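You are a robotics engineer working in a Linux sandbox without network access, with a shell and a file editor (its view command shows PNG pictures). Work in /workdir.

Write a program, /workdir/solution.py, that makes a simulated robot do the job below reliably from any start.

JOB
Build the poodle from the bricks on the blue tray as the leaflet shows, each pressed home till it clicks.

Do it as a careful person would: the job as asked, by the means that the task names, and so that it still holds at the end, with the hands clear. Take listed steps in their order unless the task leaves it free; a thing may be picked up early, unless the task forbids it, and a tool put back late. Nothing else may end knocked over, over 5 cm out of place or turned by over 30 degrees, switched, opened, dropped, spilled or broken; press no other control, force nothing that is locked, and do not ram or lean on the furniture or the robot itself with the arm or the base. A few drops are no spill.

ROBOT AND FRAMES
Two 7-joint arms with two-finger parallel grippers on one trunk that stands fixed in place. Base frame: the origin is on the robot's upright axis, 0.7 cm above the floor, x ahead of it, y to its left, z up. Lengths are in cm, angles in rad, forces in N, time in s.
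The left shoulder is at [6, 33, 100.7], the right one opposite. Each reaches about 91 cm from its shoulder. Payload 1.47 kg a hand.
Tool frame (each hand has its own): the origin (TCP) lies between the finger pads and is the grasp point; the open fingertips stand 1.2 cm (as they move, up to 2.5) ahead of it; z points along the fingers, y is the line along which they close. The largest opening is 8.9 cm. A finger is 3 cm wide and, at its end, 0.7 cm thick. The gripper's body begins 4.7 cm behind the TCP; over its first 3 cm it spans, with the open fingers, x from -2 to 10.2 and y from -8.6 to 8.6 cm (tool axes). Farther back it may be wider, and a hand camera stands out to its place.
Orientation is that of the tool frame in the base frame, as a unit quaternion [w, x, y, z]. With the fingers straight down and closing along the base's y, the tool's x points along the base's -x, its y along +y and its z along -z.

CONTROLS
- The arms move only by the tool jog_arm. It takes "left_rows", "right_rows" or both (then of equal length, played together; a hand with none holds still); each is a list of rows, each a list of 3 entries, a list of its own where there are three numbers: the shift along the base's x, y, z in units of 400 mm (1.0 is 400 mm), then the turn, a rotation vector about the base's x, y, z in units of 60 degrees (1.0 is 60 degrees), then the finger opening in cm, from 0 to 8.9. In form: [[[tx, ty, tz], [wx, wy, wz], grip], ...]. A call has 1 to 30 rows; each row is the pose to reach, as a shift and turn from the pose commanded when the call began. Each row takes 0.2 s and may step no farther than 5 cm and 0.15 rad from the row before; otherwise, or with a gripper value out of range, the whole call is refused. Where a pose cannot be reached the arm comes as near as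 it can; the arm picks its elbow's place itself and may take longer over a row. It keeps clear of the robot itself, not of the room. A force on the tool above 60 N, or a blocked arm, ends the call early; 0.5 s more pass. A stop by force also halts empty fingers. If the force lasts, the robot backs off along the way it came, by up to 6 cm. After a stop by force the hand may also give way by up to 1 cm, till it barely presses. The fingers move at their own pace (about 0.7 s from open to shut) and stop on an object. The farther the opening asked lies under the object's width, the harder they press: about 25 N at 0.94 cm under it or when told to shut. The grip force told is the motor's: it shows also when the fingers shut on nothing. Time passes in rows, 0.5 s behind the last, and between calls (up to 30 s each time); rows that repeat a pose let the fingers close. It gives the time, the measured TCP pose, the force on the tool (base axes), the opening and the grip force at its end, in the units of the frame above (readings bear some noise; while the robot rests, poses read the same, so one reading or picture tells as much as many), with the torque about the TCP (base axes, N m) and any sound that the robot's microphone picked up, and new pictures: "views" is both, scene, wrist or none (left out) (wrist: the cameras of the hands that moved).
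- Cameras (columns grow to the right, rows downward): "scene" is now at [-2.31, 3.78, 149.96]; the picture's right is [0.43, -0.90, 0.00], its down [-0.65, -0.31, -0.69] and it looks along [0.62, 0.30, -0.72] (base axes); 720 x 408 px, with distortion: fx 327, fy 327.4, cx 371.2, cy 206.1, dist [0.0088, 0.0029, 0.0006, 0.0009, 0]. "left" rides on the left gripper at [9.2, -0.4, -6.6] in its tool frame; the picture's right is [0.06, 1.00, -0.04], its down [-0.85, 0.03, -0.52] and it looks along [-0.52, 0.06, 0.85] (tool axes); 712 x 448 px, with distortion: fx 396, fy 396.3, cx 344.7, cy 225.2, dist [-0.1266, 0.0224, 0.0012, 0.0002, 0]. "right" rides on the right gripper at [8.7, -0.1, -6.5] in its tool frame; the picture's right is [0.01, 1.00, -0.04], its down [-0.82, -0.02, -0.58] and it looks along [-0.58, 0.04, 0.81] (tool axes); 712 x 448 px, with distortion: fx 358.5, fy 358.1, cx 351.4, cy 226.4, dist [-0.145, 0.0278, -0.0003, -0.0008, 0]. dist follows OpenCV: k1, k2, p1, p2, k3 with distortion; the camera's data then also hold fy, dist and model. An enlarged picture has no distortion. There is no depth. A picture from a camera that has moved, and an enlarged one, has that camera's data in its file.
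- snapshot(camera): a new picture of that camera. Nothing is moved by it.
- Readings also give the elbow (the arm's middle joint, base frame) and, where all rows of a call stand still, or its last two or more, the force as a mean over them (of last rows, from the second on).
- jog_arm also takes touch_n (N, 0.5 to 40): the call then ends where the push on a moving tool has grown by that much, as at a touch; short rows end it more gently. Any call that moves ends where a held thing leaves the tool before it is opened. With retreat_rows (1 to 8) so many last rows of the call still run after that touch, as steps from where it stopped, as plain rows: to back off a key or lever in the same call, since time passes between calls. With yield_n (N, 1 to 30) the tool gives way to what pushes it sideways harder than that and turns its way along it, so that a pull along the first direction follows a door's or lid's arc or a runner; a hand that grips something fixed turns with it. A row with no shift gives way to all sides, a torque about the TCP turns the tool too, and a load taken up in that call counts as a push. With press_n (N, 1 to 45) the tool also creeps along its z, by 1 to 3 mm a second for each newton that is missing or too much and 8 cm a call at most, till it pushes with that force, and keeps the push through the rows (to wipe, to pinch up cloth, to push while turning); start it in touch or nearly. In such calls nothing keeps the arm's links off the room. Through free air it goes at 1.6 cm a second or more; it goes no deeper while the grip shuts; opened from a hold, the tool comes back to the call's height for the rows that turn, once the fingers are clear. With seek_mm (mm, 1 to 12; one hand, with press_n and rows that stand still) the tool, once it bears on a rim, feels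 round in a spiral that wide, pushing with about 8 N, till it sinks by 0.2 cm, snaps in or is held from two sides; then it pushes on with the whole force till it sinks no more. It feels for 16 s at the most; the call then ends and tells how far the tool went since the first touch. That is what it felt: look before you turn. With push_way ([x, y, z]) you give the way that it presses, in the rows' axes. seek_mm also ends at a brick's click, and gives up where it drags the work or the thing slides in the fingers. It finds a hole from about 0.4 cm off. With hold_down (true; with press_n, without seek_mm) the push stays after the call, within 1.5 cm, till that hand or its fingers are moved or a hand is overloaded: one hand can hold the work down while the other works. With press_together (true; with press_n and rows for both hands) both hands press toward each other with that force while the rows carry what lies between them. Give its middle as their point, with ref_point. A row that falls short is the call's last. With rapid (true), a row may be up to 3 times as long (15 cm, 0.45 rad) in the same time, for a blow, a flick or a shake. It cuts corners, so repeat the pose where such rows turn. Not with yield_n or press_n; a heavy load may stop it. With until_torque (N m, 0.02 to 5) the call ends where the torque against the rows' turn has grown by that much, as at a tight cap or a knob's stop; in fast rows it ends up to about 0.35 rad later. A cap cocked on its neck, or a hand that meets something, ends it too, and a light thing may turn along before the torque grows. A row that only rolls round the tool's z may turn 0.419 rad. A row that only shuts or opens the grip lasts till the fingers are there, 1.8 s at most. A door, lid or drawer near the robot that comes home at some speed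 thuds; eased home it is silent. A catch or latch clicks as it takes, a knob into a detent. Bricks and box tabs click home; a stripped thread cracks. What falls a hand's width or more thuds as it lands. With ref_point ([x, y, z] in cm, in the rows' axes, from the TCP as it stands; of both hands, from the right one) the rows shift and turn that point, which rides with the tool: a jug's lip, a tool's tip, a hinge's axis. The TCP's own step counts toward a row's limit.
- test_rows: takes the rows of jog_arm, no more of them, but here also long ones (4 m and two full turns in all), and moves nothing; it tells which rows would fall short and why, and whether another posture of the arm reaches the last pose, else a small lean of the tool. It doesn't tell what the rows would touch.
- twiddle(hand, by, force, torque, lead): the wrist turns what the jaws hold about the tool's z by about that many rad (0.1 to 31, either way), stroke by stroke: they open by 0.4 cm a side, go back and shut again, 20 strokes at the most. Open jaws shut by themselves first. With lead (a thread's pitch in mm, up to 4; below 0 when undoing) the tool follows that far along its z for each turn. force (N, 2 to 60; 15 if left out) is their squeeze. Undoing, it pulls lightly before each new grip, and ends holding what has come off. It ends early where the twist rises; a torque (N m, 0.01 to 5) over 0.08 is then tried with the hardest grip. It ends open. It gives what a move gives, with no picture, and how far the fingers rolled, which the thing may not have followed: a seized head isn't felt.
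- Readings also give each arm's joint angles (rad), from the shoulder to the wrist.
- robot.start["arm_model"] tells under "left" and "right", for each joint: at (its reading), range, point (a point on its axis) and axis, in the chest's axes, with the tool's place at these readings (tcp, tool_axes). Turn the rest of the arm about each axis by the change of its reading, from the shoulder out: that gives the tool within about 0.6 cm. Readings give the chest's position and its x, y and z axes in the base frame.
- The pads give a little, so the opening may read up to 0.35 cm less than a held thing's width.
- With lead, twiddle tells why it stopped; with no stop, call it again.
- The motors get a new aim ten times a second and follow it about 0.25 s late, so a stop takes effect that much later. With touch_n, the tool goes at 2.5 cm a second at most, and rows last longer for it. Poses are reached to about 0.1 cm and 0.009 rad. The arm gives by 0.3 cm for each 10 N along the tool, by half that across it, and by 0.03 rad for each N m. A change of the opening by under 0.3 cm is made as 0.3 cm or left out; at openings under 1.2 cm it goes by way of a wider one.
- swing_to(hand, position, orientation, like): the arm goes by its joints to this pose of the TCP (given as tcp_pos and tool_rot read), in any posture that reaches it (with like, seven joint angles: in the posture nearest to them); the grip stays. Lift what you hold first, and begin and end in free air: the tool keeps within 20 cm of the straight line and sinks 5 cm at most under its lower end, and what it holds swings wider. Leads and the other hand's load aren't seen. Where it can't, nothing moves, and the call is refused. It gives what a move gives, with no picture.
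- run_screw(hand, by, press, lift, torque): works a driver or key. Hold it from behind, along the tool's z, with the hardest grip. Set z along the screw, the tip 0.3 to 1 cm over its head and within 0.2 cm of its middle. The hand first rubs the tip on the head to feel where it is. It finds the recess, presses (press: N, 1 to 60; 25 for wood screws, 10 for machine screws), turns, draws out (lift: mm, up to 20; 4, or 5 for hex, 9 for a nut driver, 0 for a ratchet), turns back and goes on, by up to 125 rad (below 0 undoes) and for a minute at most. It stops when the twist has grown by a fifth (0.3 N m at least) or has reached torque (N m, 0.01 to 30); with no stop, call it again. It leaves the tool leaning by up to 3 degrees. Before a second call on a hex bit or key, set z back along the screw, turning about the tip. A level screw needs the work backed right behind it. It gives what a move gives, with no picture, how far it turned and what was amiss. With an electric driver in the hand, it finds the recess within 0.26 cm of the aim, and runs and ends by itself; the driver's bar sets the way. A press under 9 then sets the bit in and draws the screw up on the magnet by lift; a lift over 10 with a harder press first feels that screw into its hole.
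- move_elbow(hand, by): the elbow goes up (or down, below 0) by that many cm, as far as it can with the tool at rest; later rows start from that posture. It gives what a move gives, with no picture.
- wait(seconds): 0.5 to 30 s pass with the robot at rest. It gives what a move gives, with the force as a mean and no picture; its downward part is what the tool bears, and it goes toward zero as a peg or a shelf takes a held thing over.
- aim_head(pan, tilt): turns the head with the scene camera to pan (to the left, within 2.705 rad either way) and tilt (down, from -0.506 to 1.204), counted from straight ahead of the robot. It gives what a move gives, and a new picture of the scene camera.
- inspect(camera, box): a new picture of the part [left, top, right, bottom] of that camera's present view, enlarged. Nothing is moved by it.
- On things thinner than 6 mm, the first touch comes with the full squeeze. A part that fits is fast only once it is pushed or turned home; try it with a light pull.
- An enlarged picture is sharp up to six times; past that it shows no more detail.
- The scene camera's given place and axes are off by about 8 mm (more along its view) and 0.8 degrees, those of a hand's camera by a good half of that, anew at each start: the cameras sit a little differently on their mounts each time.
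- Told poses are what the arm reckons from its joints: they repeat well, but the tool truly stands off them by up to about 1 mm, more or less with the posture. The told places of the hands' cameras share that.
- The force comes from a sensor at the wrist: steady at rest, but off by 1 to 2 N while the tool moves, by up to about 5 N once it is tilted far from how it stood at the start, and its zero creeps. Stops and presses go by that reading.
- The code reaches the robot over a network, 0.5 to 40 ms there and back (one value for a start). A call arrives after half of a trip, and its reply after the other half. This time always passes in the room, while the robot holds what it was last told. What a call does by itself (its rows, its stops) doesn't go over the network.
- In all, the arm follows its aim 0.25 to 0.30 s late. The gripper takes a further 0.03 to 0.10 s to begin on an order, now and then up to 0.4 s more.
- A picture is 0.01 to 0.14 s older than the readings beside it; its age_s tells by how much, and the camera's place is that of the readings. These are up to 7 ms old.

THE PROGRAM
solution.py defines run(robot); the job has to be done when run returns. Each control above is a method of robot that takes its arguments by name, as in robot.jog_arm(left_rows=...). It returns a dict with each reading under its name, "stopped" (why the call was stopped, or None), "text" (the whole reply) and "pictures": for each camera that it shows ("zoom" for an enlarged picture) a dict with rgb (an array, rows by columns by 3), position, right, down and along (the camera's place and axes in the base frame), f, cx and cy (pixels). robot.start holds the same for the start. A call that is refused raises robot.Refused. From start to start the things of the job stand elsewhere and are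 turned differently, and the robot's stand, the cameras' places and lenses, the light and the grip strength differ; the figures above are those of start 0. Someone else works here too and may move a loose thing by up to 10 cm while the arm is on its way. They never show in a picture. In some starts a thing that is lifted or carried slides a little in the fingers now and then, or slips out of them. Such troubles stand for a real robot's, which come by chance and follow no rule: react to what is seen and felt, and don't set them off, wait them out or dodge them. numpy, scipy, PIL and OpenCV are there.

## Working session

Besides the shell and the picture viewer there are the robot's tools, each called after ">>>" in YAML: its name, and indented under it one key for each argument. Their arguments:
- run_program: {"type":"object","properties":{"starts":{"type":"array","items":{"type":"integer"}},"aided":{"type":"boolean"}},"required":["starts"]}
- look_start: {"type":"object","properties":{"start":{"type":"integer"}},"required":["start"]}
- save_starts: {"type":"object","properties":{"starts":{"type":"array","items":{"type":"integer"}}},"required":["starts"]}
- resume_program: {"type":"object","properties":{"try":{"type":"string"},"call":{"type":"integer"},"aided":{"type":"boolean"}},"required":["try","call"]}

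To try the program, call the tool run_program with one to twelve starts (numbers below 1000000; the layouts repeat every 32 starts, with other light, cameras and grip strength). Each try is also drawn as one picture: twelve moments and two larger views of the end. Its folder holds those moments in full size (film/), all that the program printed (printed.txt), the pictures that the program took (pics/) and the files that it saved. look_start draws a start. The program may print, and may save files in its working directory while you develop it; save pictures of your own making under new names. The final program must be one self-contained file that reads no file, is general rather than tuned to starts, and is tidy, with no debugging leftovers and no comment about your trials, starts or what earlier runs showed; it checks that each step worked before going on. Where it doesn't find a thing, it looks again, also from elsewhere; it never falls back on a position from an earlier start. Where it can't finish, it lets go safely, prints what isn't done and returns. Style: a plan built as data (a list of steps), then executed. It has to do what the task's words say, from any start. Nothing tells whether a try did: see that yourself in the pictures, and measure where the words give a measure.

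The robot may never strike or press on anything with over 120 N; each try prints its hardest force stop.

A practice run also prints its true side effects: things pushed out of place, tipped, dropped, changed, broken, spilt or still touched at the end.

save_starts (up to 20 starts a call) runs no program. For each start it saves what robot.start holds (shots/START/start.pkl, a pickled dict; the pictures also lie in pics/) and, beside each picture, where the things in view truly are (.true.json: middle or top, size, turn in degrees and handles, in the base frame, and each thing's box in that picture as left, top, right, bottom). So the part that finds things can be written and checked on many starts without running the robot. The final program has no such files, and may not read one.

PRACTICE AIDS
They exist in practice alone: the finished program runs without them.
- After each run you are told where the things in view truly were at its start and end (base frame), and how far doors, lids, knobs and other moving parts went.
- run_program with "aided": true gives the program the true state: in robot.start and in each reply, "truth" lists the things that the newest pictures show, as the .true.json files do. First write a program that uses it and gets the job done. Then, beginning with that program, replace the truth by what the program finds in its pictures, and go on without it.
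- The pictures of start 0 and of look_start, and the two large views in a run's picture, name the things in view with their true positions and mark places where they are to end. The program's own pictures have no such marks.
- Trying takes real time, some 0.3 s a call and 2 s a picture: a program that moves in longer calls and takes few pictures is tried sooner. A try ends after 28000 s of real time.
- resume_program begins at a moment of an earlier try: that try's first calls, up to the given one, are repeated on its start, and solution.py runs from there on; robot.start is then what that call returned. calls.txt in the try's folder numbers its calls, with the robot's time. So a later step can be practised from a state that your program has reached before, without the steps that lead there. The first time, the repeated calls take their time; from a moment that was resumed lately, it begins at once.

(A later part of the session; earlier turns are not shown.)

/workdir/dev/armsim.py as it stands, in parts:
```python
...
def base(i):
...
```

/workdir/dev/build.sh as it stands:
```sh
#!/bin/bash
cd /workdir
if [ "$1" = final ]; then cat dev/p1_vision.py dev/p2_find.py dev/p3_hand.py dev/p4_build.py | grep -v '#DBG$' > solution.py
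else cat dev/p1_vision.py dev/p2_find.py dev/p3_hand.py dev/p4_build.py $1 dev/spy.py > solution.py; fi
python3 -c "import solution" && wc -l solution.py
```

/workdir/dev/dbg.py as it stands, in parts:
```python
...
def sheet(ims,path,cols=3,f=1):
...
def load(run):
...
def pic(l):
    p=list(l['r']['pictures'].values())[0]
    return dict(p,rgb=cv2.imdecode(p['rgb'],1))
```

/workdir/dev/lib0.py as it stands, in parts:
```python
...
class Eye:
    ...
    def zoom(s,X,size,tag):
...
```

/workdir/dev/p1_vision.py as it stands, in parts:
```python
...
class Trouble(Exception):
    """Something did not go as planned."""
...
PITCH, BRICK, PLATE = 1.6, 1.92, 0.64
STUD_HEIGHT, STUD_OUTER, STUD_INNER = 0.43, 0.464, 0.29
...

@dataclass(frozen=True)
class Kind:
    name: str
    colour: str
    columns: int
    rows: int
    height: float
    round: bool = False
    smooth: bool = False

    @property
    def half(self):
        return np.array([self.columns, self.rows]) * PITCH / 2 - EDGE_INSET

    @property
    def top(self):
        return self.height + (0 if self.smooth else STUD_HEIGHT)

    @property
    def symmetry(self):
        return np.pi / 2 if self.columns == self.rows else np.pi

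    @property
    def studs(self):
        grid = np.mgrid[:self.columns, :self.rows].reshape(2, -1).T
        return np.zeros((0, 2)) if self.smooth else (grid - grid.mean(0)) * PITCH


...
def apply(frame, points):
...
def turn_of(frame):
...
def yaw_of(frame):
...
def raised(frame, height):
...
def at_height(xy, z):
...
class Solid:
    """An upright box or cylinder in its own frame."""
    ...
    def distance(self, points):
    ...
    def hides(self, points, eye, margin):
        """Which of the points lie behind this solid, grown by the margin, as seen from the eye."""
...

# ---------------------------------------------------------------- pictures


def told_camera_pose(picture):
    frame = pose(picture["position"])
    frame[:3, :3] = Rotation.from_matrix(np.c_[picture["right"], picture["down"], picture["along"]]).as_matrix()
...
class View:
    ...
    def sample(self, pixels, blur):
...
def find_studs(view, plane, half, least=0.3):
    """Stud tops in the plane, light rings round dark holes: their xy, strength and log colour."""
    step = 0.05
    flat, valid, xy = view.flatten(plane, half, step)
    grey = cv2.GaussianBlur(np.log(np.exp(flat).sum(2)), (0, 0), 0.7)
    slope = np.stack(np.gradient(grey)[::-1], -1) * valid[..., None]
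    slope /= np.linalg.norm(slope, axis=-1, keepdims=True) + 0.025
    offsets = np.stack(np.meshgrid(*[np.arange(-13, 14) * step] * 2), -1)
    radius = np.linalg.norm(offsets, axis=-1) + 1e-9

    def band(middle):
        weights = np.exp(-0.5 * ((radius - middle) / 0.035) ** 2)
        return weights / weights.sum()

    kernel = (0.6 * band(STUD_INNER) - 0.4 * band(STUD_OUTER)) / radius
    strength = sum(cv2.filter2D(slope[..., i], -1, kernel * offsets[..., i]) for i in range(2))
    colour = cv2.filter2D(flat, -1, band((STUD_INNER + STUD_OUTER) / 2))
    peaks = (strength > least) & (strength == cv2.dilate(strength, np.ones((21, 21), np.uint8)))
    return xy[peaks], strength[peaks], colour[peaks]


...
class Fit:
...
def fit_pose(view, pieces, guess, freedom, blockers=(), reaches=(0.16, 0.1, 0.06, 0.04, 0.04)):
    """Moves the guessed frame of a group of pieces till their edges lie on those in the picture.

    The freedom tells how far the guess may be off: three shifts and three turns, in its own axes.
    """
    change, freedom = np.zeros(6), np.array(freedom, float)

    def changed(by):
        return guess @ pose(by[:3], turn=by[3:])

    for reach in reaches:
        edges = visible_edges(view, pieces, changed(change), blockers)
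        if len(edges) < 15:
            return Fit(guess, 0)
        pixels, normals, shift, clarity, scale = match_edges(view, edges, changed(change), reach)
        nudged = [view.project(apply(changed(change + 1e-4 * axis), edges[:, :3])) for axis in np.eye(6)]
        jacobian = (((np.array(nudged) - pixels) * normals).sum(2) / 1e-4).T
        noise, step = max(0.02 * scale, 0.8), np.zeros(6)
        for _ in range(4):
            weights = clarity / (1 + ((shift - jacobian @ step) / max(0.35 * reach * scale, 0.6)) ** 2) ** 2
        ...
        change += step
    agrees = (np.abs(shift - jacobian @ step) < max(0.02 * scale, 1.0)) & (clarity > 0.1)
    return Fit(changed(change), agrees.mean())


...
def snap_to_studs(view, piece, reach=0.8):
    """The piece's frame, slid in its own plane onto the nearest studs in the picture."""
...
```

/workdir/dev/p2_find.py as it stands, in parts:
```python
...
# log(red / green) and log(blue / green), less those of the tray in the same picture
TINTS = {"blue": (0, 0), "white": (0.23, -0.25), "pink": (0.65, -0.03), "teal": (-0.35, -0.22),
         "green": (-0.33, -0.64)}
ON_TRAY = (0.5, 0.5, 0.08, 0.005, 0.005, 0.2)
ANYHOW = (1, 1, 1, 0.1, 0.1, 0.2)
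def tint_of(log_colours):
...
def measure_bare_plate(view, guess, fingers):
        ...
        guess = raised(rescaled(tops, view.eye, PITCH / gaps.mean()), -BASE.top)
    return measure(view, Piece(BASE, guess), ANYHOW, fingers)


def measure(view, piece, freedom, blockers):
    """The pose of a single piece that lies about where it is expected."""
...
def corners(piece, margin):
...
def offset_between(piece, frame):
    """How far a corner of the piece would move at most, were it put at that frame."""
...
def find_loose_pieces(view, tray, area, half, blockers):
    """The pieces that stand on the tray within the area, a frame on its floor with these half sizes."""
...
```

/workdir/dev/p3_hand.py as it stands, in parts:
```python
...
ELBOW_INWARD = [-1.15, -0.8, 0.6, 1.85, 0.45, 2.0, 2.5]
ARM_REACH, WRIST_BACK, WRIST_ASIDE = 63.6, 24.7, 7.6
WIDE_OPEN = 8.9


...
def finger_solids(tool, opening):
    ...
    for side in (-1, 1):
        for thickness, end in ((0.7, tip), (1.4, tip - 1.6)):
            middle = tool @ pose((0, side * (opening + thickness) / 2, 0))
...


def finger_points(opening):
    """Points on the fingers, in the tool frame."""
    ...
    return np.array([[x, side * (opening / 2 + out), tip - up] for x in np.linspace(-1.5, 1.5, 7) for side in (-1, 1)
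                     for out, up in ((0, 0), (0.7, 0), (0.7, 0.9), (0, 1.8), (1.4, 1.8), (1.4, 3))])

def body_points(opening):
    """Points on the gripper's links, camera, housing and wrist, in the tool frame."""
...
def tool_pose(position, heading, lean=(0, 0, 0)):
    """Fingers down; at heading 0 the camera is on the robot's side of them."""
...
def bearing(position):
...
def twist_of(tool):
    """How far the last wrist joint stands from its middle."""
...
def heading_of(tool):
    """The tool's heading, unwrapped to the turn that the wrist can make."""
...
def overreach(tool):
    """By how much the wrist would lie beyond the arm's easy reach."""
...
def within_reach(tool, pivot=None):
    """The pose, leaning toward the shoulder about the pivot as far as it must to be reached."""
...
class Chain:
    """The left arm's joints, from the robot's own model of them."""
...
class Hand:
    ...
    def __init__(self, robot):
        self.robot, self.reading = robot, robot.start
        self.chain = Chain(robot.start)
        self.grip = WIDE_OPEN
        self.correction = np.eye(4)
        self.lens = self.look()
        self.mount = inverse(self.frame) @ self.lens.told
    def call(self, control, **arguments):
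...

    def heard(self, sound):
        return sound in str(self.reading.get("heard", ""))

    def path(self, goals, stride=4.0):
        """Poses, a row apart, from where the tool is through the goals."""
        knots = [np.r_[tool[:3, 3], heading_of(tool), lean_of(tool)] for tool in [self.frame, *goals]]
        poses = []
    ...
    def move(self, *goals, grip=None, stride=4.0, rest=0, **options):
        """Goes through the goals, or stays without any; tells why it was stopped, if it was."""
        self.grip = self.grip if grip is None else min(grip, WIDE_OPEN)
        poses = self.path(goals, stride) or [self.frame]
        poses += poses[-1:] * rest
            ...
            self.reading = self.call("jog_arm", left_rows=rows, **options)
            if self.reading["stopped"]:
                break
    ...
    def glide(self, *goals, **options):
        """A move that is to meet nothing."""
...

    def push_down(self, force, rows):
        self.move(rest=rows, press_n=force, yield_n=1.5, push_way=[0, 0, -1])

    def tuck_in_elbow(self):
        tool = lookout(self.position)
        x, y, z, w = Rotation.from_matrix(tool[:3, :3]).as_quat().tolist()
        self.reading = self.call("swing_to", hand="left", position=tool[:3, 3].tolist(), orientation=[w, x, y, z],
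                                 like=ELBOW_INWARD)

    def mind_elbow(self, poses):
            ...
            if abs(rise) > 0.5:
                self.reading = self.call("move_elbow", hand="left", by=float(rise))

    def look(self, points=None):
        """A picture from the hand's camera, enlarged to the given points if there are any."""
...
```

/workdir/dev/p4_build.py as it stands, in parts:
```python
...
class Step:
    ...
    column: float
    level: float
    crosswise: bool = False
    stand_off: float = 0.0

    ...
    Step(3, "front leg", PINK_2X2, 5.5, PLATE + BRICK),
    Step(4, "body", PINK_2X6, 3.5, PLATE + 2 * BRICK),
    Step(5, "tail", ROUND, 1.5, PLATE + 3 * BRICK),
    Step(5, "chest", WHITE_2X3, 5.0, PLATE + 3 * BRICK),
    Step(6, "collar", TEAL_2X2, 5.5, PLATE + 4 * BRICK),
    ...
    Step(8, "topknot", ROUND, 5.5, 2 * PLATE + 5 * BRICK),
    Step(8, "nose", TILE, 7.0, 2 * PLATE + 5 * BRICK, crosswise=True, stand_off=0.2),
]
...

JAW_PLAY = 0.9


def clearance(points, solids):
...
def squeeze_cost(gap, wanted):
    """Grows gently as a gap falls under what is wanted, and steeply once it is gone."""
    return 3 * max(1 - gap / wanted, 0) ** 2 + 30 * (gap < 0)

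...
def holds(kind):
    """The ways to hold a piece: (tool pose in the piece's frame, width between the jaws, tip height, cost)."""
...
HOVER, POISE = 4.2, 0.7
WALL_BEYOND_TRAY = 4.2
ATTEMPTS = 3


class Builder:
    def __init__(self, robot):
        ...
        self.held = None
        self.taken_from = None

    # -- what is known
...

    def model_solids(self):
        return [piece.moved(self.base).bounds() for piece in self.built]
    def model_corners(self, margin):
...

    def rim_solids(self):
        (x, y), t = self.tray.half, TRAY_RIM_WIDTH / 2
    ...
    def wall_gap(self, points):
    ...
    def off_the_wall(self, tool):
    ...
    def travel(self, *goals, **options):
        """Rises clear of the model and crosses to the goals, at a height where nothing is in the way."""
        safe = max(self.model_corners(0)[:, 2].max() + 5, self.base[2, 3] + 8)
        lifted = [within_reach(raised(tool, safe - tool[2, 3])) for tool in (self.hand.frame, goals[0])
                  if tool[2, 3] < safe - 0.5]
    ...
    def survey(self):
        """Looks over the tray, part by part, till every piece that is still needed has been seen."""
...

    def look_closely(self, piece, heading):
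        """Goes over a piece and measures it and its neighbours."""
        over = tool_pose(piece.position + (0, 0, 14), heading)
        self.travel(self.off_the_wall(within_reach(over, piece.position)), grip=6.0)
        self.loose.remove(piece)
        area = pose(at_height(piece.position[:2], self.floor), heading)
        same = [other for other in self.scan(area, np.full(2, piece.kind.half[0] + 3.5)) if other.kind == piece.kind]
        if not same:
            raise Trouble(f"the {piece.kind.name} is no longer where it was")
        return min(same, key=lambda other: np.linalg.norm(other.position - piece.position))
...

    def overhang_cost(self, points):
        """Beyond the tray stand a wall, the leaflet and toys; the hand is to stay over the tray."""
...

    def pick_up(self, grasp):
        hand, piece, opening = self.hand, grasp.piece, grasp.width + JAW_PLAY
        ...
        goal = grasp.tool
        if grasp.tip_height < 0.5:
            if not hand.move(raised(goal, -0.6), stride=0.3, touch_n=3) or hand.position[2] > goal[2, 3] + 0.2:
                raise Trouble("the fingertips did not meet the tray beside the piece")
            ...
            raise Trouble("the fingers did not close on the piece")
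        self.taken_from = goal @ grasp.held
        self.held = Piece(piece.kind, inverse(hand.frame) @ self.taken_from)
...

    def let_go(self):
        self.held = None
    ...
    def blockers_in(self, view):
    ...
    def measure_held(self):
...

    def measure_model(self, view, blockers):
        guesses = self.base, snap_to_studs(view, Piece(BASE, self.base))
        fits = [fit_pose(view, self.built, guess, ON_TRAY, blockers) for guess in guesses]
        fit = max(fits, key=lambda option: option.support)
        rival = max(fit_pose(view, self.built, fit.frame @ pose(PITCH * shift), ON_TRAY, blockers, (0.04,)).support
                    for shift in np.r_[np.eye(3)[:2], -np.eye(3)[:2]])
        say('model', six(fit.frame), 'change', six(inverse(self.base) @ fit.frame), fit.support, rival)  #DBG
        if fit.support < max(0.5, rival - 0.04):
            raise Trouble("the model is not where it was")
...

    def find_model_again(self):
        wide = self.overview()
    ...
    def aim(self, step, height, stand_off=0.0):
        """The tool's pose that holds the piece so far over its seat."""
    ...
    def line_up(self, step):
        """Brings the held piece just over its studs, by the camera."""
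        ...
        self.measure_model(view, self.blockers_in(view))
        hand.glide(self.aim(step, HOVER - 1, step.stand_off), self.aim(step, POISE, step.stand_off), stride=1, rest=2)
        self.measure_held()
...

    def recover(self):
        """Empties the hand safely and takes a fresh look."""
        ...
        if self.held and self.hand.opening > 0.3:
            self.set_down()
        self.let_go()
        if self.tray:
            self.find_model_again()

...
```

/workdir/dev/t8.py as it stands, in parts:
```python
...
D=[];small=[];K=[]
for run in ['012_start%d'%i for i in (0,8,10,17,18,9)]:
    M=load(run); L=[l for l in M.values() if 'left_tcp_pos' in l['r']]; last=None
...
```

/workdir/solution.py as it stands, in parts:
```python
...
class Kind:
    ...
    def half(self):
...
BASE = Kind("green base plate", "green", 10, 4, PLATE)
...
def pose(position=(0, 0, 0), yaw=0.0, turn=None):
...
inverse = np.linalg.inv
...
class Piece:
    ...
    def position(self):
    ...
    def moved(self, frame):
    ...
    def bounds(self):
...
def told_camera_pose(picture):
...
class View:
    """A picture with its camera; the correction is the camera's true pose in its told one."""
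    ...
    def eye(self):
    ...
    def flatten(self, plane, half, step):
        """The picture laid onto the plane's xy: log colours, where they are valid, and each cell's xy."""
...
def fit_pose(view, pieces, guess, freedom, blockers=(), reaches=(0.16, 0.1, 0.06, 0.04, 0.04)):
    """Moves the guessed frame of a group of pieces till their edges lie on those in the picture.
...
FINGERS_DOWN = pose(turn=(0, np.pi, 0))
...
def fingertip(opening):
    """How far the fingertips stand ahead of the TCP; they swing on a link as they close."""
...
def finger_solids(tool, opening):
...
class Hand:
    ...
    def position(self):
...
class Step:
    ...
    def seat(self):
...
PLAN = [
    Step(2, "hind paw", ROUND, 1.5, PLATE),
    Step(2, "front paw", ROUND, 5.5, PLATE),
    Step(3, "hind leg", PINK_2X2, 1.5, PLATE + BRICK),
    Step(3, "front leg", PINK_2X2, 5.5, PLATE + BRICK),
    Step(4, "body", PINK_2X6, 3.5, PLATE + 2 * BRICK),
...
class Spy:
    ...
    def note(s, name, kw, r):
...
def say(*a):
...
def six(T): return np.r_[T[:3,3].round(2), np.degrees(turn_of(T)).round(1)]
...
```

```bash
cd /workdir && grep -l "click, pop" runs/012_*/trace.txt; f=$(grep -l "click, pop" runs/012_*/trace.txt); grep -B4 -A8 "click, pop" $f | grep -v inspect | sed -E "s/[a-z_]+\/[a-z_]+\///; s/, 'yield_n.*\]\}//" | cut -c1-150; python3 - <<'EOF'
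import sys; sys.path.insert(0,'/workdir/dev')
from dbg import *
for run in ('012_start18','012_start10','012_start8','012_start17'):
    M=load(run); L=[l for l in M.values() if 'press_n' in l['kw']]
    for l in L[-2:]: r=l['r']; print(run,l['n'],r['left_wrist_force'],r['left_moment'],r.get('heard'))
print([x for x in L[-2]['r']['text'].split('\n') if not x.startswith(('right','chest','head'))])
EOF
```

```text
runs/012_start10/trace.txt
262 321.2 glide   d=[0.01, 0.05, 0.02] g=0.0 p [38.82, 16.31, 104.25] F [0.0, -0.1, -0.2] w 3.16 
263 322.2 glide   d=[-0.04, -0.07, -0.01] g=0.0 p [38.76, 16.23, 104.23] F [-0.3, 0.0, -0.3] w 3.16 
264 324.3 press_home  {'touch_n': 3} d=[0.03, 0.01, -0.99] g=0.0 p [38.77, 16.19, 103.79] F [0.1, -0.1, 0.1] w 3.16 ["stopped in row 8 (left hand): th
   # touch [-0.016, -0.049, 0.248]
265 326.0 push_down  {'press_n': 14 d=[0.0, 0.0, 0.0] g=0.0 p [38.83, 16.18, 103.43] F [-0.4, -0.8, 14.9] w 3.16 ['heard: click, pop']
   # pressed [0.044, -0.059, -0.112] True
266 327.4 push_down  {'press_n': 2 d=[0.0, 0.0, 0.0] g=0.0 p [38.78, 16.22, 103.44] F [0.6, -0.2, 2.3] w 3.16 
267 328.6 let_go   d=[0.0, 0.0, 0.0] g=4.1 p [38.79, 16.25, 103.35] F [0.1, -0.1, -0.2] w 4.12 
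268 329.5 let_go   d=[0.0, 0.0, 5.0] g=4.1 p [38.71, 16.28, 108.33] F [-0.2, 0.0, -0.4] w 4.12 
   # model [38.63, 20.39, 90.01, 0.4, 0.3, -87.4] change [-0.11, 0.04, 0.03, 0.0, 0.3, -0.4] 0.869 0.591
   # seated [0.02, 0.01, -0.05, 0.0, 0.0, 0.1] 1.0 0.06
270 333.0 glide   d=[-5.13, 3.63, 14.67] g=8.9 p [33.58, 19.83, 123.02] F [0.1, -0.2, -0.3] w 8.87 
012_start18 273 [-0.9, 0.2, 14.6] [-0.03, 0.02, 0.1] click
012_start18 274 [0.9, 0.1, 2.3] [-0.07, -0.11, -0.01] None
012_start10 265 [-0.4, -0.8, 14.9] [-0.05, 0.15, 0.02] click, pop
012_start10 266 [0.6, -0.2, 2.3] [0.05, -0.14, -0.01] None
012_start8 262 [-0.9, -1.9, 13.9] [0.12, 0.2, 0.03] click
012_start8 263 [-0.5, 0.0, 2.4] [0.07, -0.03, -0.03] None
012_start17 253 [-1.2, -2.3, 14.2] [0.17, -0.07, 0.01] click
012_start17 254 [-0.7, 0.0, 3.0] [0.02, -0.15, -0.01] None
['t: 309.9', 'left_tcp_pos: [49.99, 9.77, 104.06]', 'left_tool_rot: [-0.004, 0.769, 0.639, 0.005]', 'left_wrist_force: [-1.2, -2.3, 14.2]', 'left_mean force: [-1.58, -1.19, 10.8]', 'left_moment: [0.17, -0.07, 0.01]', 'left_gripper_width: 3.16', 'left_grasp_force: 28.1', 'left_joint angles: [-1.475, -0.958, 1.299, 1.677, 0.911, 1.726, 1.234]', 'left_elbow: [8.8, 9.5, 118.71]', "left joints allow a turn about the tool's z of: [4.887, -1.92]", 'heard: click']
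```

```bash
cd /workdir
cat > dev/t9.py <<'EOF'
import sys,re; sys.path.insert(0,'/workdir/dev'); sys.path.insert(0,'/workdir')
from dbg import *
from solution import *
import solution
solution.say=lambda *a:None
np.set_printoptions(suppress=True,linewidth=150,precision=2)
def frame(r):
    w,x,y,z=r['left_tool_rot']; return pose(r['left_tcp_pos'],turn=Rotation.from_quat([x,y,z,w]).as_rotvec())
def P6(v): return pose(v[:3],turn=np.radians(v[3:]))
out=[]
for run in ['012_start%d'%i for i in (0,8,10,17,18,9)]:
    M=load(run); st=M[0]['r']; mount=inverse(frame(st))@told_camera_pose(st['pictures']['left'])
    k=-1; n=0
    for line in open(f'/workdir/runs/{run}/trace.txt'):
        if line[0].isdigit(): n=int(line.split()[0]); continue
        v=re.findall(r'\[[^\]]*\]',line)
        if '# calib' in line: c=eval(v[0]); corr=pose(c[:3],turn=c[3:6])
        if '=====' in line: k=[s.part for s in PLAN].index(line.split('= ')[-1].strip())
        if '# held' in line: held=inverse(FINGERS_DOWN)@P6(eval(v[0])); hn=n
        if '# model' in line: base=P6(eval(v[0])); mn=n
        if '# touch' in line:
            step=PLAN[k]; built=[Piece(BASE,np.eye(4))]+[Piece(s.kind,s.seat) for s in PLAN[:k]]
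            sup=[p for p in built if abs(p.position[2]+p.kind.height-step.level)<.1 and abs(p.position[0]-step.seat[0,3])<p.kind.half[0]+step.kind.half[0]-.5]
            view=View(pic(M[mn]),corr); tool=view.told@inverse(mount)
            bl=finger_solids(tool,3.2)+[Piece(step.kind,tool@held).bounds()]+[p.moved(base).bounds() for p in built if p not in sup and p.position[2]>=step.level-.1]
            f=fit_pose(view,[p.moved(inverse(step.seat)) for p in sup],base@step.seat,(.1,.1,.03,.002,.002,.01),bl)
            T=frame(M[n]['r'])@held
            a=inverse(base@step.seat)@T; b=inverse(f.frame)@T
            out.append((run[9:],step.part,a[:3,3],b[:3,3],f.support))
out.sort(key=lambda o:-o[2][2])
for o in out[:12]: print(*o[:4],round(o[4],2))
A=np.array([o[2] for o in out]);B=np.array([o[3] for o in out])
for X in (A,B): print(X.mean(0).round(3),X.std(0).round(3),np.corrcoef(np.abs(X[:,:2]).max(1),X[:,2])[0,1],np.corrcoef(X[:,0],X[:,2])[0,1],np.corrcoef(X[:,1],X[:,2])[0,1])
print((A-B).std(0))
EOF
python3 dev/t9.py; ls runs/005_start2/pics runs/004_start0/pics | head -20
```

```text
17 chest [ 0.05 -0.03  0.47] [ 0.04 -0.03  0.47] 0.89
17 hind leg [-0.04  0.03  0.45] [-0.05  0.02  0.45] 0.92
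18 chest [-0.02 -0.01  0.42] [-0.02 -0.01  0.42] 0.95
9 chest [-0.04  0.08  0.41] [-0.04  0.08  0.42] 0.9
18 collar [-0.05 -0.04  0.41] [-0.06 -0.03  0.42] 0.95
0 hind leg [-0.04 -0.02  0.41] [-0.06 -0.02  0.41] 0.94
8 collar [-0.06  0.04  0.4 ] [-0.06  0.05  0.4 ] 0.93
17 hind paw [0.03 0.03 0.4 ] [0.03 0.03 0.4 ] 0.93
9 body [ 0.01 -0.01  0.4 ] [ 0.02 -0.02  0.4 ] 0.99
8 body [0.01 0.06 0.39] [0.01 0.06 0.4 ] 0.98
18 front leg [ 0.   -0.02  0.39] [-0.02 -0.02  0.42] 0.97
17 head [-0.03 -0.    0.39] [-0.04  0.    0.38] 0.96
[-0.    0.01  0.34] [0.04 0.04 0.05] 0.11644229397859371 -0.028412029144982896 0.04502034993519474
[-0.01  0.02  0.34] [0.04 0.03 0.05] 0.1525648844577784 -0.034483433284777106 -0.04443009482909935
[0.01 0.01 0.01]
runs/004_start0/pics:
000_left.json
000_left.png
000_right.json
000_right.png
000_scene.json
000_scene.png
002_left.json
002_left.png
003_zoom.json
003_zoom.png
004_zoom.json
004_zoom.png
005_zoom.json
005_zoom.png
006_zoom.json
006_zoom.png
007_zoom.json
007_zoom.png
```

```bash
cd /workdir && ls runs/005_start2/ runs/005_start2/* | head -30; python3 -c "
import sys; sys.path.insert(0,'dev')
from dbg import *
import glob
fs=sorted(glob.glob('runs/004_start0/pics/*zoom.png')); print(len(fs))
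sheet([cv2.imread(f) for f in fs[:16]],'dev/b.png',4,0.3)"
```

```text
runs/005_start2/calls.txt
runs/005_start2/film.png
runs/005_start2/printed.txt
runs/005_start2/solution.py

runs/005_start2/:
calls.txt
film
film.png
pics
printed.txt
solution.py

runs/005_start2/film:
00_0s.png
01_0s.png
02_0s.png
03_0s.png
04_0s.png
05_0s.png
06_3s.png
07_3s.png
08_3s.png
09_3s.png
10_3s.png
11_3s.png

runs/005_start2/pics:
000_left.json
000_left.png
5
```

View /workdir/dev/b.png

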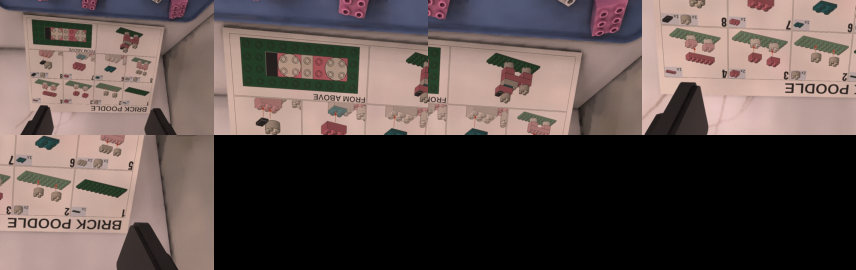

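```bash
cd /workdir && python3 -c "
import cv2
im=cv2.imread('runs/004_start0/pics/003_zoom.png')[::-1,::-1][70:400,150:630]
cv2.imwrite('dev/b.png',cv2.resize(im,None,fx=2,fy=2,interpolation=cv2.INTER_CUBIC))"
```

```text
(no output)
```

View /workdir/dev/b.png

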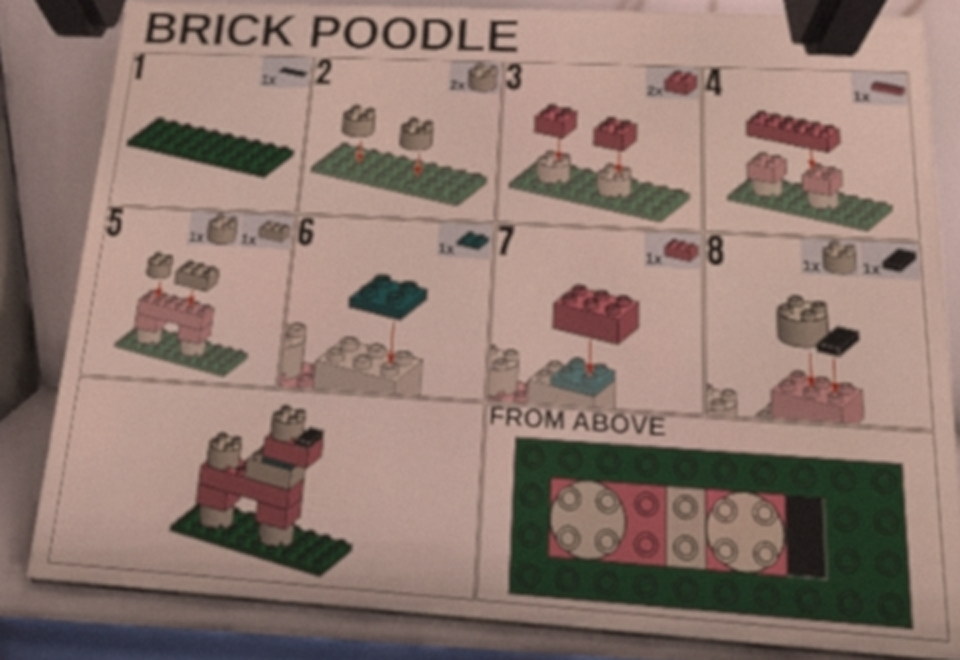

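```bash
cd /workdir && python3 - <<'EOF'
import sys; sys.path.insert(0,'/workdir/dev'); sys.path.insert(0,'/workdir')
from dbg import *
from solution import *
def frame(r):
    w,x,y,z=r['left_tool_rot']; return pose(r['left_tcp_pos'],turn=Rotation.from_quat([x,y,z,w]).as_rotvec())
M=load('012_start9'); st=M[0]['r']; mount=inverse(frame(st))@told_camera_pose(st['pictures']['left'])
import re
c=eval(re.findall(r'\[[^\]]*\]',[l for l in open('runs/012_start9/trace.txt') if '# calib' in l][0])[0]); corr=pose(c[:3],turn=c[3:6])
v=View(pic(M[186]),corr); tool=v.told@inverse(mount); tip=fingertip(4.75)
pl=tool@pose((1.5,0,tip-2.5)); pl[:3,:3]=pl[:3,:3]@np.array([[0,0,-1],[1,0,0],[0,-1,0]])
f,val,xy=v.flatten(pl,(6.5,3),0.0125)
im=np.clip((np.exp(f)-10)/255,0,1)**.5*255; im=im.astype(np.uint8)[:,:,::-1].copy()
for k in range(0,6): cv2.line(im,(0,int((k+.5)*80)),(1040,int((k+.5)*80)),(0,255,255),1)
for s in(-1,1):
  for k in range(4): x=int((6.5+s*(2.385+k))*80); cv2.line(im,(x,0),(x,480),(0,255,255),1)
cv2.imwrite('dev/b.png',im)
EOF
```

```text
(no output)
```

View /workdir/dev/b.png

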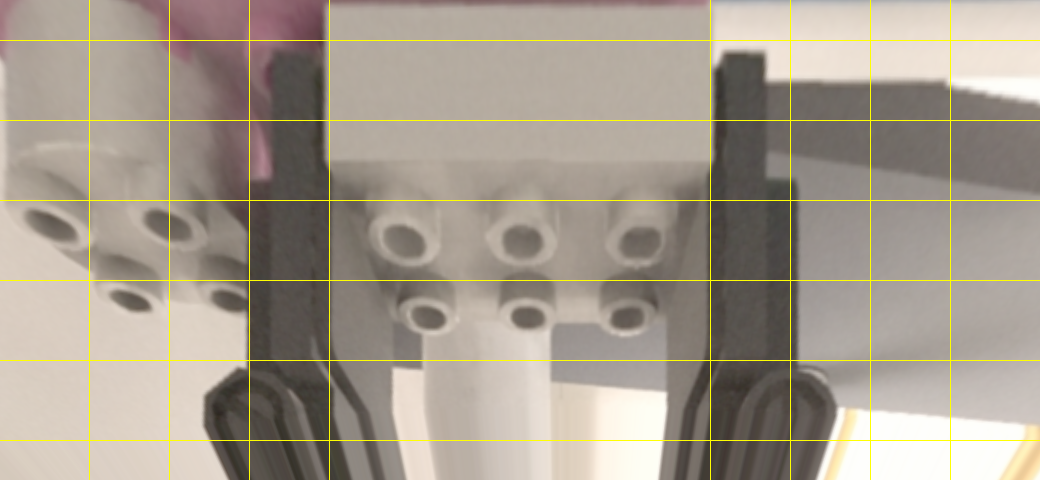

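```bash
cd /workdir && python3 - <<'EOF'
def sub(s,a,b):
    assert s.count(a)==1,(s.count(a),a)
    return s.replace(a,b)
def between(s,a,b,new):
    i=s.index(a); j=s.index(b,i); return s[:i]+new+s[j:]
p='/workdir/dev/p1_vision.py'; s=open(p).read()
s=sub(s,'''    colour = cv2.filter2D(flat, -1, band((STUD_INNER + STUD_OUTER) / 2))
''','''    trust, disc = 1.001 - (flat.max(2, keepdims=True) > OVEREXPOSED), 1.0 * (radius < STUD_OUTER)
    colour = cv2.filter2D(flat * trust, -1, disc) / cv2.filter2D(trust, -1, disc)[..., None]
''')
s=sub(s,'''# ---------------------------------------------------------------- pictures

''','''# ---------------------------------------------------------------- pictures

OVEREXPOSED = np.log(245 + 10)

''')
s=sub(s,'''    return Fit(changed(change), agrees.mean())''','''    washed_out = view.sample(pixels[None], 2)[0].min(1) > OVEREXPOSED
    return Fit(changed(change), agrees.sum() / max((agrees | ~washed_out).sum(), len(edges) / 3))''')
open(p,'w').write(s)

p='/workdir/dev/p2_find.py'; s=open(p).read()
s=sub(s,'''    return measure(view, Piece(BASE, guess), ANYHOW, fingers)
''','''    return fit_model(view, [Piece(BASE, np.eye(4))], guess, ANYHOW, fingers)


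def fit_model(view, pieces, guess, freedom, blockers):
    """The pose of the base plate with what is built on it; it fits nearly as well a stud to either side."""
    guesses = guess, snap_to_studs(view, Piece(BASE, guess))
    fit = best_of(fit_pose(view, pieces, frame, freedom, blockers) for frame in guesses)
    for _ in range(6):
        rival = best_of(fit_pose(view, pieces, fit.frame @ pose((x * PITCH, y * PITCH, 0)), freedom, blockers, (0.04,))
                        for x, y in ((1, 0), (-1, 0), (0, 1), (0, -1)))
        if rival.support < fit.support + 0.03:
            break
        fit = fit_pose(view, pieces, rival.frame, freedom, blockers)
    return fit


def best_of(fits):
    return max(fits, key=lambda fit: fit.support)
''')
open(p,'w').write(s)

p='/workdir/dev/p3_hand.py'; s=open(p).read()
s=sub(s,"(1.4, tip - 1.6)","(1.15, tip - 1.6)")
s=sub(s,"(0, 1.8), (1.4, 1.8), (1.4, 3))","(0, 1.6), (1.1, 1.6), (1.3, 3))")
s=sub(s,"WIDE_OPEN = 8.9\n","ARM_BEND = 0.01\nWIDE_OPEN = 8.9\n")
s=sub(s,'''        self.robot, self.reading = robot, robot.start
        self.chain = Chain(robot.start)
''','''        self.robot, self.reading = robot, robot.start
        self.chain = Chain(robot.start)
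        self.commanded, self.samples = self.frame, 1
        self.sounds = set()
''')
s=between(s,'    def heard(self','    def path(','''    def note(self, reading, goal=None):
        """Keeps a reading. Each lies a little off the commanded pose, so that is averaged over free moves."""
        self.reading = reading
        self.sounds |= {sound for sound in ("click", "pop") if sound in str(reading.get("heard"))}
        if goal is None or reading["stopped"] or np.linalg.norm(self.position - goal[:3, 3]) > 0.2:
            self.commanded, self.samples = self.frame, 1
        else:
            self.samples = min(self.samples + 1, 8)
            miss = inverse(goal) @ self.frame
            self.commanded = goal @ pose(miss[:3, 3] / self.samples, turn=turn_of(miss) / self.samples)

''')
s=sub(s,"for tool in [self.frame, *goals]]","for tool in [self.commanded, *goals]]")
s=between(s,"        poses = self.path(goals, stride) or",'            if self.reading["stopped"]:','''        poses = self.path(goals, stride) or [self.commanded]
        poses += poses[-1:] * rest
        for part in np.array_split(np.array(poses), len(poses) // 24 + 1):
            rows = [[((goal - self.commanded)[:3, 3] / 40).tolist(),
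                     (turn_of(goal @ inverse(self.commanded)) * 3 / np.pi).tolist(), float(self.grip)] for goal in part]
            self.note(self.call("jog_arm", left_rows=rows, **options),
                      part[-1] if goals and "press_n" not in options else None)
''')
s=between(s,"    def push_down(","    def tuck_in_elbow",'''    def push_down(self, force, rest=3):
        """Presses with that force; the arm bends outward under the load, which the rows make up for."""
        bend = ARM_BEND * (force - self.reading["left_wrist_force"][2])
        goal = pose(-bend * pose(yaw=bearing(self.position))[:3, 0]) @ self.commanded
        self.move(goal, stride=abs(bend) / 2.5 + 0.001, rest=rest, press_n=force, yield_n=1.5, push_way=[0, 0, -1])

    def ease_off(self):
        self.push_down(2, rest=2)

''')
s=sub(s,'''        self.reading = self.call("swing_to", hand="left", position=tool[:3, 3].tolist(), orientation=[w, x, y, z],
                                 like=ELBOW_INWARD)''','''        self.note(self.call("swing_to", hand="left", position=tool[:3, 3].tolist(), orientation=[w, x, y, z],
                            like=ELBOW_INWARD))''')
s=sub(s,'self.reading = self.call("move_elbow", hand="left", by=float(rise))','self.note(self.call("move_elbow", hand="left", by=float(rise)))')
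open(p,'w').write(s)

p='/workdir/dev/p4_build.py'; s=open(p).read()
s=sub(s,'''    level: float
''','''    level: float
    studs: int = 4
''')
s=sub(s,"3.5, PLATE + 2 * BRICK)","3.5, PLATE + 2 * BRICK, studs=8)")
s=sub(s,"5.0, PLATE + 3 * BRICK)","5.0, PLATE + 3 * BRICK, studs=6)")
s=sub(s,"crosswise=True, stand_off=0.2)","studs=2, crosswise=True, stand_off=0.2)")
s=sub(s,"JAW_PLAY = 0.9\n","JAW_PLAY = 0.9\nNO_ROOM = 30\n")
s=sub(s,"+ 30 * (gap < 0)","+ NO_ROOM * (gap < 0)")
s=sub(s,"ATTEMPTS = 3\n","FORCES_PER_STUD, MOST_FORCE = (3.4, 5.2, 7.5), 44\nATTEMPTS = 3\n")
s=sub(s,"        self.taken_from = None\n","        self.laid_on = False\n")
s=between(s,"    def look_closely(","        same = [other",'''    def look_closely(self, piece, heading):
        """Goes over a piece and measures it and its neighbours."""
        over = tool_pose(piece.position + (0, 0, 14), heading)
        self.travel(self.off_the_wall(within_reach(over, piece.position)), grip=6.0)
        if not self.on_floor(piece):
            return piece
        self.loose.remove(piece)
        area = pose(at_height(piece.position[:2], self.floor), heading)
''')
s=sub(s,'''    def model_solids(self):''','''    def on_floor(self, piece):
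        return piece.position[2] < self.floor + 0.35

    def model_solids(self):''')
s=between(s,"    def overhang_cost(","    def pick_up(",'''    def obstacles(self, position, but=None):
        near = [piece for piece in self.loose if piece is not but and np.linalg.norm(piece.position - position) < 13]
        return [piece.bounds() for piece in near] + self.rim_solids() + self.model_solids()

    def crowding(self, tool, opening, obstacles):
        """The cost of the hand standing there; beyond the tray are a wall, the leaflet and toys."""
        body = apply(tool, body_points(opening))
        right, far = apply(inverse(self.tray.frame), body).max(0)[:2] - self.tray.half
        return (squeeze_cost(clearance(apply(tool, finger_points(opening)), obstacles), 0.6)
                + squeeze_cost(clearance(body, self.model_solids()), 2) + squeeze_cost(self.wall_gap(body), 1.5)
                + squeeze_cost(4 - right, 3) + squeeze_cost(7.5 - far, 4))

    def placing_cost(self, seat, tool, opening):
        """The fingers need room on the model, and the camera a free view, best from the tail's side."""
        model, eye = self.model_solids(), (tool @ self.hand.mount)[:3, 3]
        return (squeeze_cost(clearance(apply(tool, finger_points(opening)), model[1:]) + 0.1, 0.4)
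                + 4 * np.mean(np.any([solid.hides(corners(seat, 0), eye, -0.5) for solid in model], 0))
                + 0.3 * (tool[:3, 0] @ self.base[:3, 0] + 1) + strain(tool))

    def choose_grasp(self, piece, step=None):
        """The hold that leaves most room where the piece lies, and on the model if a step is given."""
        obstacles, best = self.obstacles(piece.position, but=piece), None
        for hold, width, tip_height, cost in sorted(holds(piece.kind), key=lambda way: way[3]):
            if best and cost > best.cost:
                break
            heading = heading_of(self.hand.frame)
            if step:
                seat = Piece(step.kind, self.base @ step.seat)
                heading = heading_of(seat.frame @ hold)
                cost += self.placing_cost(seat, seat.frame @ hold, width + JAW_PLAY)
            for turn in np.arange(0, 6.2, piece.kind.symmetry):
                tool = piece.frame @ pose(yaw=turn) @ hold
                total = cost + strain(tool) + 0.1 * abs(heading_of(tool) - heading)
                if not best or total < best.cost:
                    total += self.crowding(tool, width + JAW_PLAY, obstacles)
                if not best or total < best.cost:
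                    best = Grasp(piece, tool, inverse(hold), width, tip_height, total)
        return best

    def select(self, step):
        """Finds the piece of the step's kind that is easiest to take, or lies on the model, and how to take it."""
        self.survey()
        grasps = [self.choose_grasp(piece, step) for piece in self.loose if piece.kind == step.kind]
        if not grasps:
            raise Trouble(f"no {step.kind.name} stands on the tray")
        grasp = min(grasps, key=lambda option: (self.on_floor(option.piece), option.cost))
        return self.choose_grasp(self.look_closely(grasp.piece, heading_of(grasp.tool)), step)

    def make_room(self, piece):
        """Moves a piece that can't be taken as it lies, or else a neighbour of it, to a free spot."""
        for other in sorted(self.loose, key=lambda loose: np.linalg.norm(loose.position - piece.position))[:3]:
            grasp = self.choose_grasp(other)
            if grasp.cost < NO_ROOM:
                self.pick_up(grasp)
                return self.set_down()
        raise Trouble(f"there is no room for the fingers beside the {piece.kind.name}")

    def fetch(self, step):
        for _ in range(3):
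            grasp = self.select(step)
            if grasp.cost < NO_ROOM:
                return self.pick_up(grasp)
            self.make_room(grasp.piece)
        raise Trouble(f"the {step.kind.name} can't be taken in the way that its seat needs")

''')
s=sub(s,'''@dataclass
class Grasp:''','''def strain(tool):
    """The cost of a pose near the end of the wrist's turn or of the arm's reach."""
    return squeeze_cost(2.85 - abs(twist_of(tool)), 0.4) + squeeze_cost(-overreach(tool), 0.3)


@dataclass
class Grasp:''')
s=sub(s,"        if grasp.tip_height < 0.5:\n","        if grasp.tip_height < 0.5 and self.on_floor(piece):\n")
s=between(s,"        self.taken_from = goal","    def let_go",'''        self.held = Piece(piece.kind, inverse(hand.frame) @ goal @ grasp.held)
        self.held.frame[1, 3] = 0
        hand.glide(above)

    def set_down(self):
        """Stands the held piece on a free spot of the tray."""
        held, hand = self.held, self.hand

        def cost(piece):
            tool, obstacles = piece.frame @ inverse(held.frame), self.obstacles(piece.position)
            return (strain(tool) + self.crowding(tool, hand.opening + JAW_PLAY, obstacles)
                    + 2 * squeeze_cost(clearance(np.r_[corners(piece, 0), [piece.position]], obstacles) - 1, 3)
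                    + 0.02 * np.linalg.norm(piece.position - self.tray.frame[:3, 3]))

        piece = min((Piece(held.kind, self.tray.frame @ pose((x, y, 0), quarter * np.pi / 2))
                     for x in range(-18, 19, 3) for y in range(-11, 11, 3) for quarter in range(4)), key=cost)
        say('set down', piece.position, cost(piece))  #DBG
        tool = piece.frame @ inverse(held.frame)
        self.travel(within_reach(raised(tool, self.safe_height - tool[2, 3])))
        hand.move(raised(tool, 1), raised(tool, -0.5), stride=0.5, touch_n=3)
        self.let_go()
        self.loose.append(piece)

''')
s=sub(s,'''        safe = max(self.model_corners(0)[:, 2].max() + 5, self.base[2, 3] + 8)
''','''        safe = self.safe_height
''')
s=sub(s,'''    def rim_solids(self):''','''    @property
    def safe_height(self):
        return max(self.model_corners(0)[:, 2].max() + 5, self.base[2, 3] + 8)

    def rim_solids(self):''')
s=between(s,"    def measure_model(","    def find_model_again",'''    def measure_model(self, view, blockers):
        fit = fit_model(view, self.built, self.base, ON_TRAY, blockers)
        say('model', six(fit.frame), 'change', six(inverse(self.base) @ fit.frame), fit.support)  #DBG
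        if fit.support < 0.55:
            raise Trouble("the model is not where it was")
        self.base = fit.frame

''')
s=between(s,"        hand.glide(self.aim(step, HOVER - 1","    def recover(",'''        hand.glide(self.aim(step, HOVER - 0.5, step.stand_off), self.aim(step, POISE, step.stand_off),
                   stride=0.5, rest=1, touch_n=4)
        self.measure_held()

    def press_home(self, step, forces):
        """Presses harder and harder till the piece clicks; tells whether it went down."""
        hand, home = self.hand, self.aim(step, 0)
        hand.sounds.discard("click")
        hand.move(*[raised(home, POISE)] * 2, raised(home, -0.3), stride=0.1, touch_n=3)
        say('touch', (hand.frame - home)[:3, 3])  #DBG
        for force in forces:
            hand.push_down(min(force * step.studs, MOST_FORCE))
            sunk = hand.position[2] < home[2, 3] + 0.18
            if sunk and "click" in hand.sounds:
                break
        say('pressed', (hand.frame - home)[:3, 3], sunk)  #DBG
        hand.ease_off()
        return sunk

    def lifts_model(self):
        """Draws the piece up a little; if the model clings to it, puts both down again."""
        hand = self.hand
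        hand.glide(raised(hand.frame, 1.3), stride=0.5)
        view = hand.look(self.model_corners(1))
        fit = best_of(fit_model(view, self.built, raised(self.base, height), ON_TRAY, self.blockers_in(view))
                      for height in (0, 1.2))
        lifted = fit.support < 0.55 or fit.frame[2, 3] > self.floor + 0.5
        say('lifted', lifted, six(fit.frame), fit.support)  #DBG
        if lifted:
            hand.move(raised(hand.frame, -1.5), stride=0.2, touch_n=3)
        return lifted

    def put_on(self, step):
        """Lines the piece up anew rather than force it onto the tops of the studs."""
        for effort in (2, 2, 2, 3):
            self.line_up(step)
            if self.press_home(step, FORCES_PER_STUD[:effort]) or effort == 3 or self.lifts_model():
                break
        self.laid_on = True
        self.let_go()

    # -- making sure

    def tamp(self, x, top, force):
        """Presses with shut fingers on the model's middle line, at that distance along it and that height."""
        hand = self.hand
        tool = tool_pose(apply(self.base, (x, 0, top + fingertip(0))), yaw_of(self.base))
        self.travel(raised(tool, 2), grip=0)
        if not hand.move(raised(tool, -0.5), stride=0.25, touch_n=3):
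            raise Trouble("the model was not felt under the fingers")
        hand.push_down(force)
        say('tamped', (hand.frame - tool)[:3, 3], hand.sounds)  #DBG
        hand.ease_off()
        hand.move(raised(hand.frame, 1))
        hand.move(raised(hand.frame, 3), grip=6.0)

    def look_at_seat(self, step):
        """The step's piece as it is seen on or near its seat, and how far off the seat it is."""
        seated = Piece(step.kind, step.seat)
        view = self.hand.look(corners(seated.moved(self.base), 2.5))
        self.measure_model(view, self.blockers_in(view) + [seated.moved(self.base).bounds()])
        fit = best_of(measure(view, seated.moved(raised(self.base, height)), ON_TRAY if step.kind.smooth else ANYHOW,
                              self.blockers_in(view) + self.model_solids()) for height in (0, 0.35))
        offset = offset_between(seated.moved(self.base), fit.frame)
        say('seated', six(inverse(self.base @ step.seat) @ fit.frame), fit.support, offset)  #DBG
        if fit.support < 0.45:
            self.laid_on = False
            raise Trouble("the piece is not on its seat")
        return Piece(step.kind, fit.frame), offset

    def make_fast(self, step):
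        """Sees that the piece is home, and presses it down from above if it is not or has not clicked."""
        piece, offset = self.look_at_seat(step)
        for force in FORCES_PER_STUD[1:]:
            if offset < 0.7 and (offset > 0.25 or "click" not in self.hand.sounds):
                self.tamp(step.seat[0, 3] + 5 * step.stand_off, step.level + step.kind.top,
                          min(1.4 * force * step.studs, MOST_FORCE))
                piece, offset = self.look_at_seat(step)
        self.laid_on = False
        if offset > 0.25:
            self.loose.append(piece)
            raise Trouble("the piece does not go home")
        self.built.append(Piece(step.kind, step.seat))

    def mend(self):
        """After the pop of a joint that came undone, presses down on all that stands over each paw."""
        if "pop" in self.hand.sounds:
            self.hand.sounds.clear()
            for paw in self.built[1:3]:
                x = paw.position[0]
                self.tamp(x, max(piece.position[2] + piece.kind.top for piece in self.built
                                 if piece.bounds().distance((x, 0, piece.position[2])) < 0.1), 32)
                view = self.hand.look(self.model_corners(0.5))
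                self.measure_model(view, self.blockers_in(view))
        if "pop" in self.hand.sounds:
            raise Trouble("a joint came undone again")

    # -- the whole job

    def carry_out(self, step):
        say('=====', step.part)  #DBG
        if step in self.steps_left:
            if self.laid_on:
                self.travel(tool_pose(apply(self.base @ step.seat, (0, 0, 9)), yaw_of(self.base)))
            else:
                self.fetch(step)
                self.put_on(step)
            self.make_fast(step)
        if step.part == "nose": self.hand.sounds.add("pop")  #DBG
        self.mend()

''')
s=sub(s,'''            self.set_down()
        self.let_go()
        if self.tray:''','''            self.set_down()
        else:
            self.let_go()
        if self.tray:''')
open(p,'w').write(s)
EOF
dev/build.sh && cat > dev/t10.py <<'EOF'
# replays all 'scan' pictures of the given runs through find_loose_pieces; lists tints and differences from the trace
import sys,re; sys.path.insert(0,'/workdir/dev'); sys.path.insert(0,'/workdir')
from dbg import *
from solution import *
import solution
from collections import defaultdict
np.set_printoptions(suppress=True,linewidth=150,precision=2)
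def frame(r):
    w,x,y,z=r['left_tool_rot']; return pose(r['left_tcp_pos'],turn=Rotation.from_quat([x,y,z,w]).as_rotvec())
def P6(v): return pose(v[:3],turn=np.radians(v[3:]))
T=defaultdict(list); SUP=defaultdict(list)
for run in sys.argv[1:]:
    M=load(run); st=M[0]['r']; mount=inverse(frame(st))@told_camera_pose(st['pictures']['left'])
    for line in open(f'/workdir/runs/{run}/trace.txt'):
        if line[0].isdigit(): n=int(line.split()[0]); continue
        v=re.findall(r'\[[^\]]*\]',line)
        if '# calib' in line: c=eval(v[0]); corr=pose(c[:3],turn=c[3:6])
        if '# tray [' in line: tray=Solid(P6(eval(v[0])),np.array(eval(v[1])),-50,50)
        if '# scan' in line and 'look_closely' in M[n]['who']:
            old=eval(line.split('scan')[1]); view=View(pic(M[n]),corr); tool=view.told@inverse(mount)
            p=apply(tool,(0,0,14)); area=pose((*p[:2],tray.frame[2,3]))
            f=find_loose_pieces(view,tray,area,np.array([9,9]),finger_solids(tool,6))
            if len(f)<len(old) or not old: print(run,n,old,[q.kind.name for q in f])
            flat,valid,xy=view.flatten(area,(8,8),.1); tc=np.median(flat[valid&(tray.distance(apply(area,at_height(xy,0)))<0)],0)
            for q in f:
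                SUP[q.kind.colour].append(measure(view,q,ON_TRAY,finger_solids(tool,6)).support)
                if not q.kind.smooth:
                    xy,s,c=find_studs(view,q.frame@pose((0,0,q.kind.top)),q.kind.half+.3,.45); T[q.kind.colour]+=list(np.c_[tint_of(c-tc),s])
for k,v in T.items(): print(k,len(v),np.percentile(v,[0,2,50,98,100],axis=0).T.tolist().__repr__()[:0],*np.percentile(v,[0,2,50,98,100],axis=0).T)
for k,v in SUP.items(): print(k,np.percentile(v,[0,5,50]))
EOF
python3 dev/t10.py 011_start1 012_start{0,3,8,9,10,17,18}
```

```text
1379 solution.py
012_start3 114 [] ['pink 2x2 brick']
012_start3 126 [] ['pink 2x2 brick']
012_start3 138 [] ['pink 2x2 brick']
white 126  [0.16 0.17 0.21 0.25 0.25] [-0.31 -0.31 -0.25 -0.18 -0.17] [0.6  0.68 0.79 0.83 0.85]
pink 160  [0.52 0.53 0.59 0.65 0.66] [-0.11 -0.11 -0.04  0.04  0.05] [0.71 0.72 0.79 0.83 0.83]
teal 16  [-0.58 -0.57 -0.49 -0.42 -0.42] [-0.33 -0.33 -0.24 -0.21 -0.21] [0.65 0.67 0.76 0.82 0.82]
white [0.8  0.9  0.96]
pink [0.94 0.96 0.98]
black [0.86 0.88 0.97]
teal [0.88 0.89 0.95]
```

```bash
cd /workdir && sed -i 's/"white": (0.23, -0.25), "pink": (0.65, -0.03), "teal": (-0.35, -0.22)/"white": (0.21, -0.25), "pink": (0.6, -0.04), "teal": (-0.45, -0.23)/' dev/p2_find.py && dev/build.sh && cat > dev/sum.sh <<'EOF'
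#!/bin/bash
# one-screen summary of presses for runs with this number
for r in /workdir/runs/$1_*; do t=$r/trace.txt; echo "$(basename $r) pops $(grep -c 'heard.*pop' $t) leant $(grep -c leant $t) short $(grep -c -i 'short' $t) setdown $(grep -c '# set down' $t) calib $(grep '# calib' $t | awk '{print $NF}' | tr '\n' ' ') maxseat $(grep '# seated' $t | awk '{print $NF}' | sort -n | tail -1) minsup held $(grep '# held' $t | awk '{print $NF}' | sort -n | head -1) model $(grep '# model' $t | awk '{print $NF}' | sort -n | head -1) above $(grep '# above' $t | awk '{print $NF}' | sort -n | head -1)"
echo "   clicks: $(grep -E 'heard: |# lifted|TROUBLE' $t | sed -E "s/.*# lifted (.).*/L\1/; s/.*TROUBLE.*/T!/; s/.*'(press|touch)_n': ([0-9]+).*heard: ([a-z, ]*).*/\2\3/; s/click//; s/.*heard: /h/" | tr '\n' ' ')"; done
EOF
chmod +x dev/sum.sh
```

```text
1379 solution.py
```

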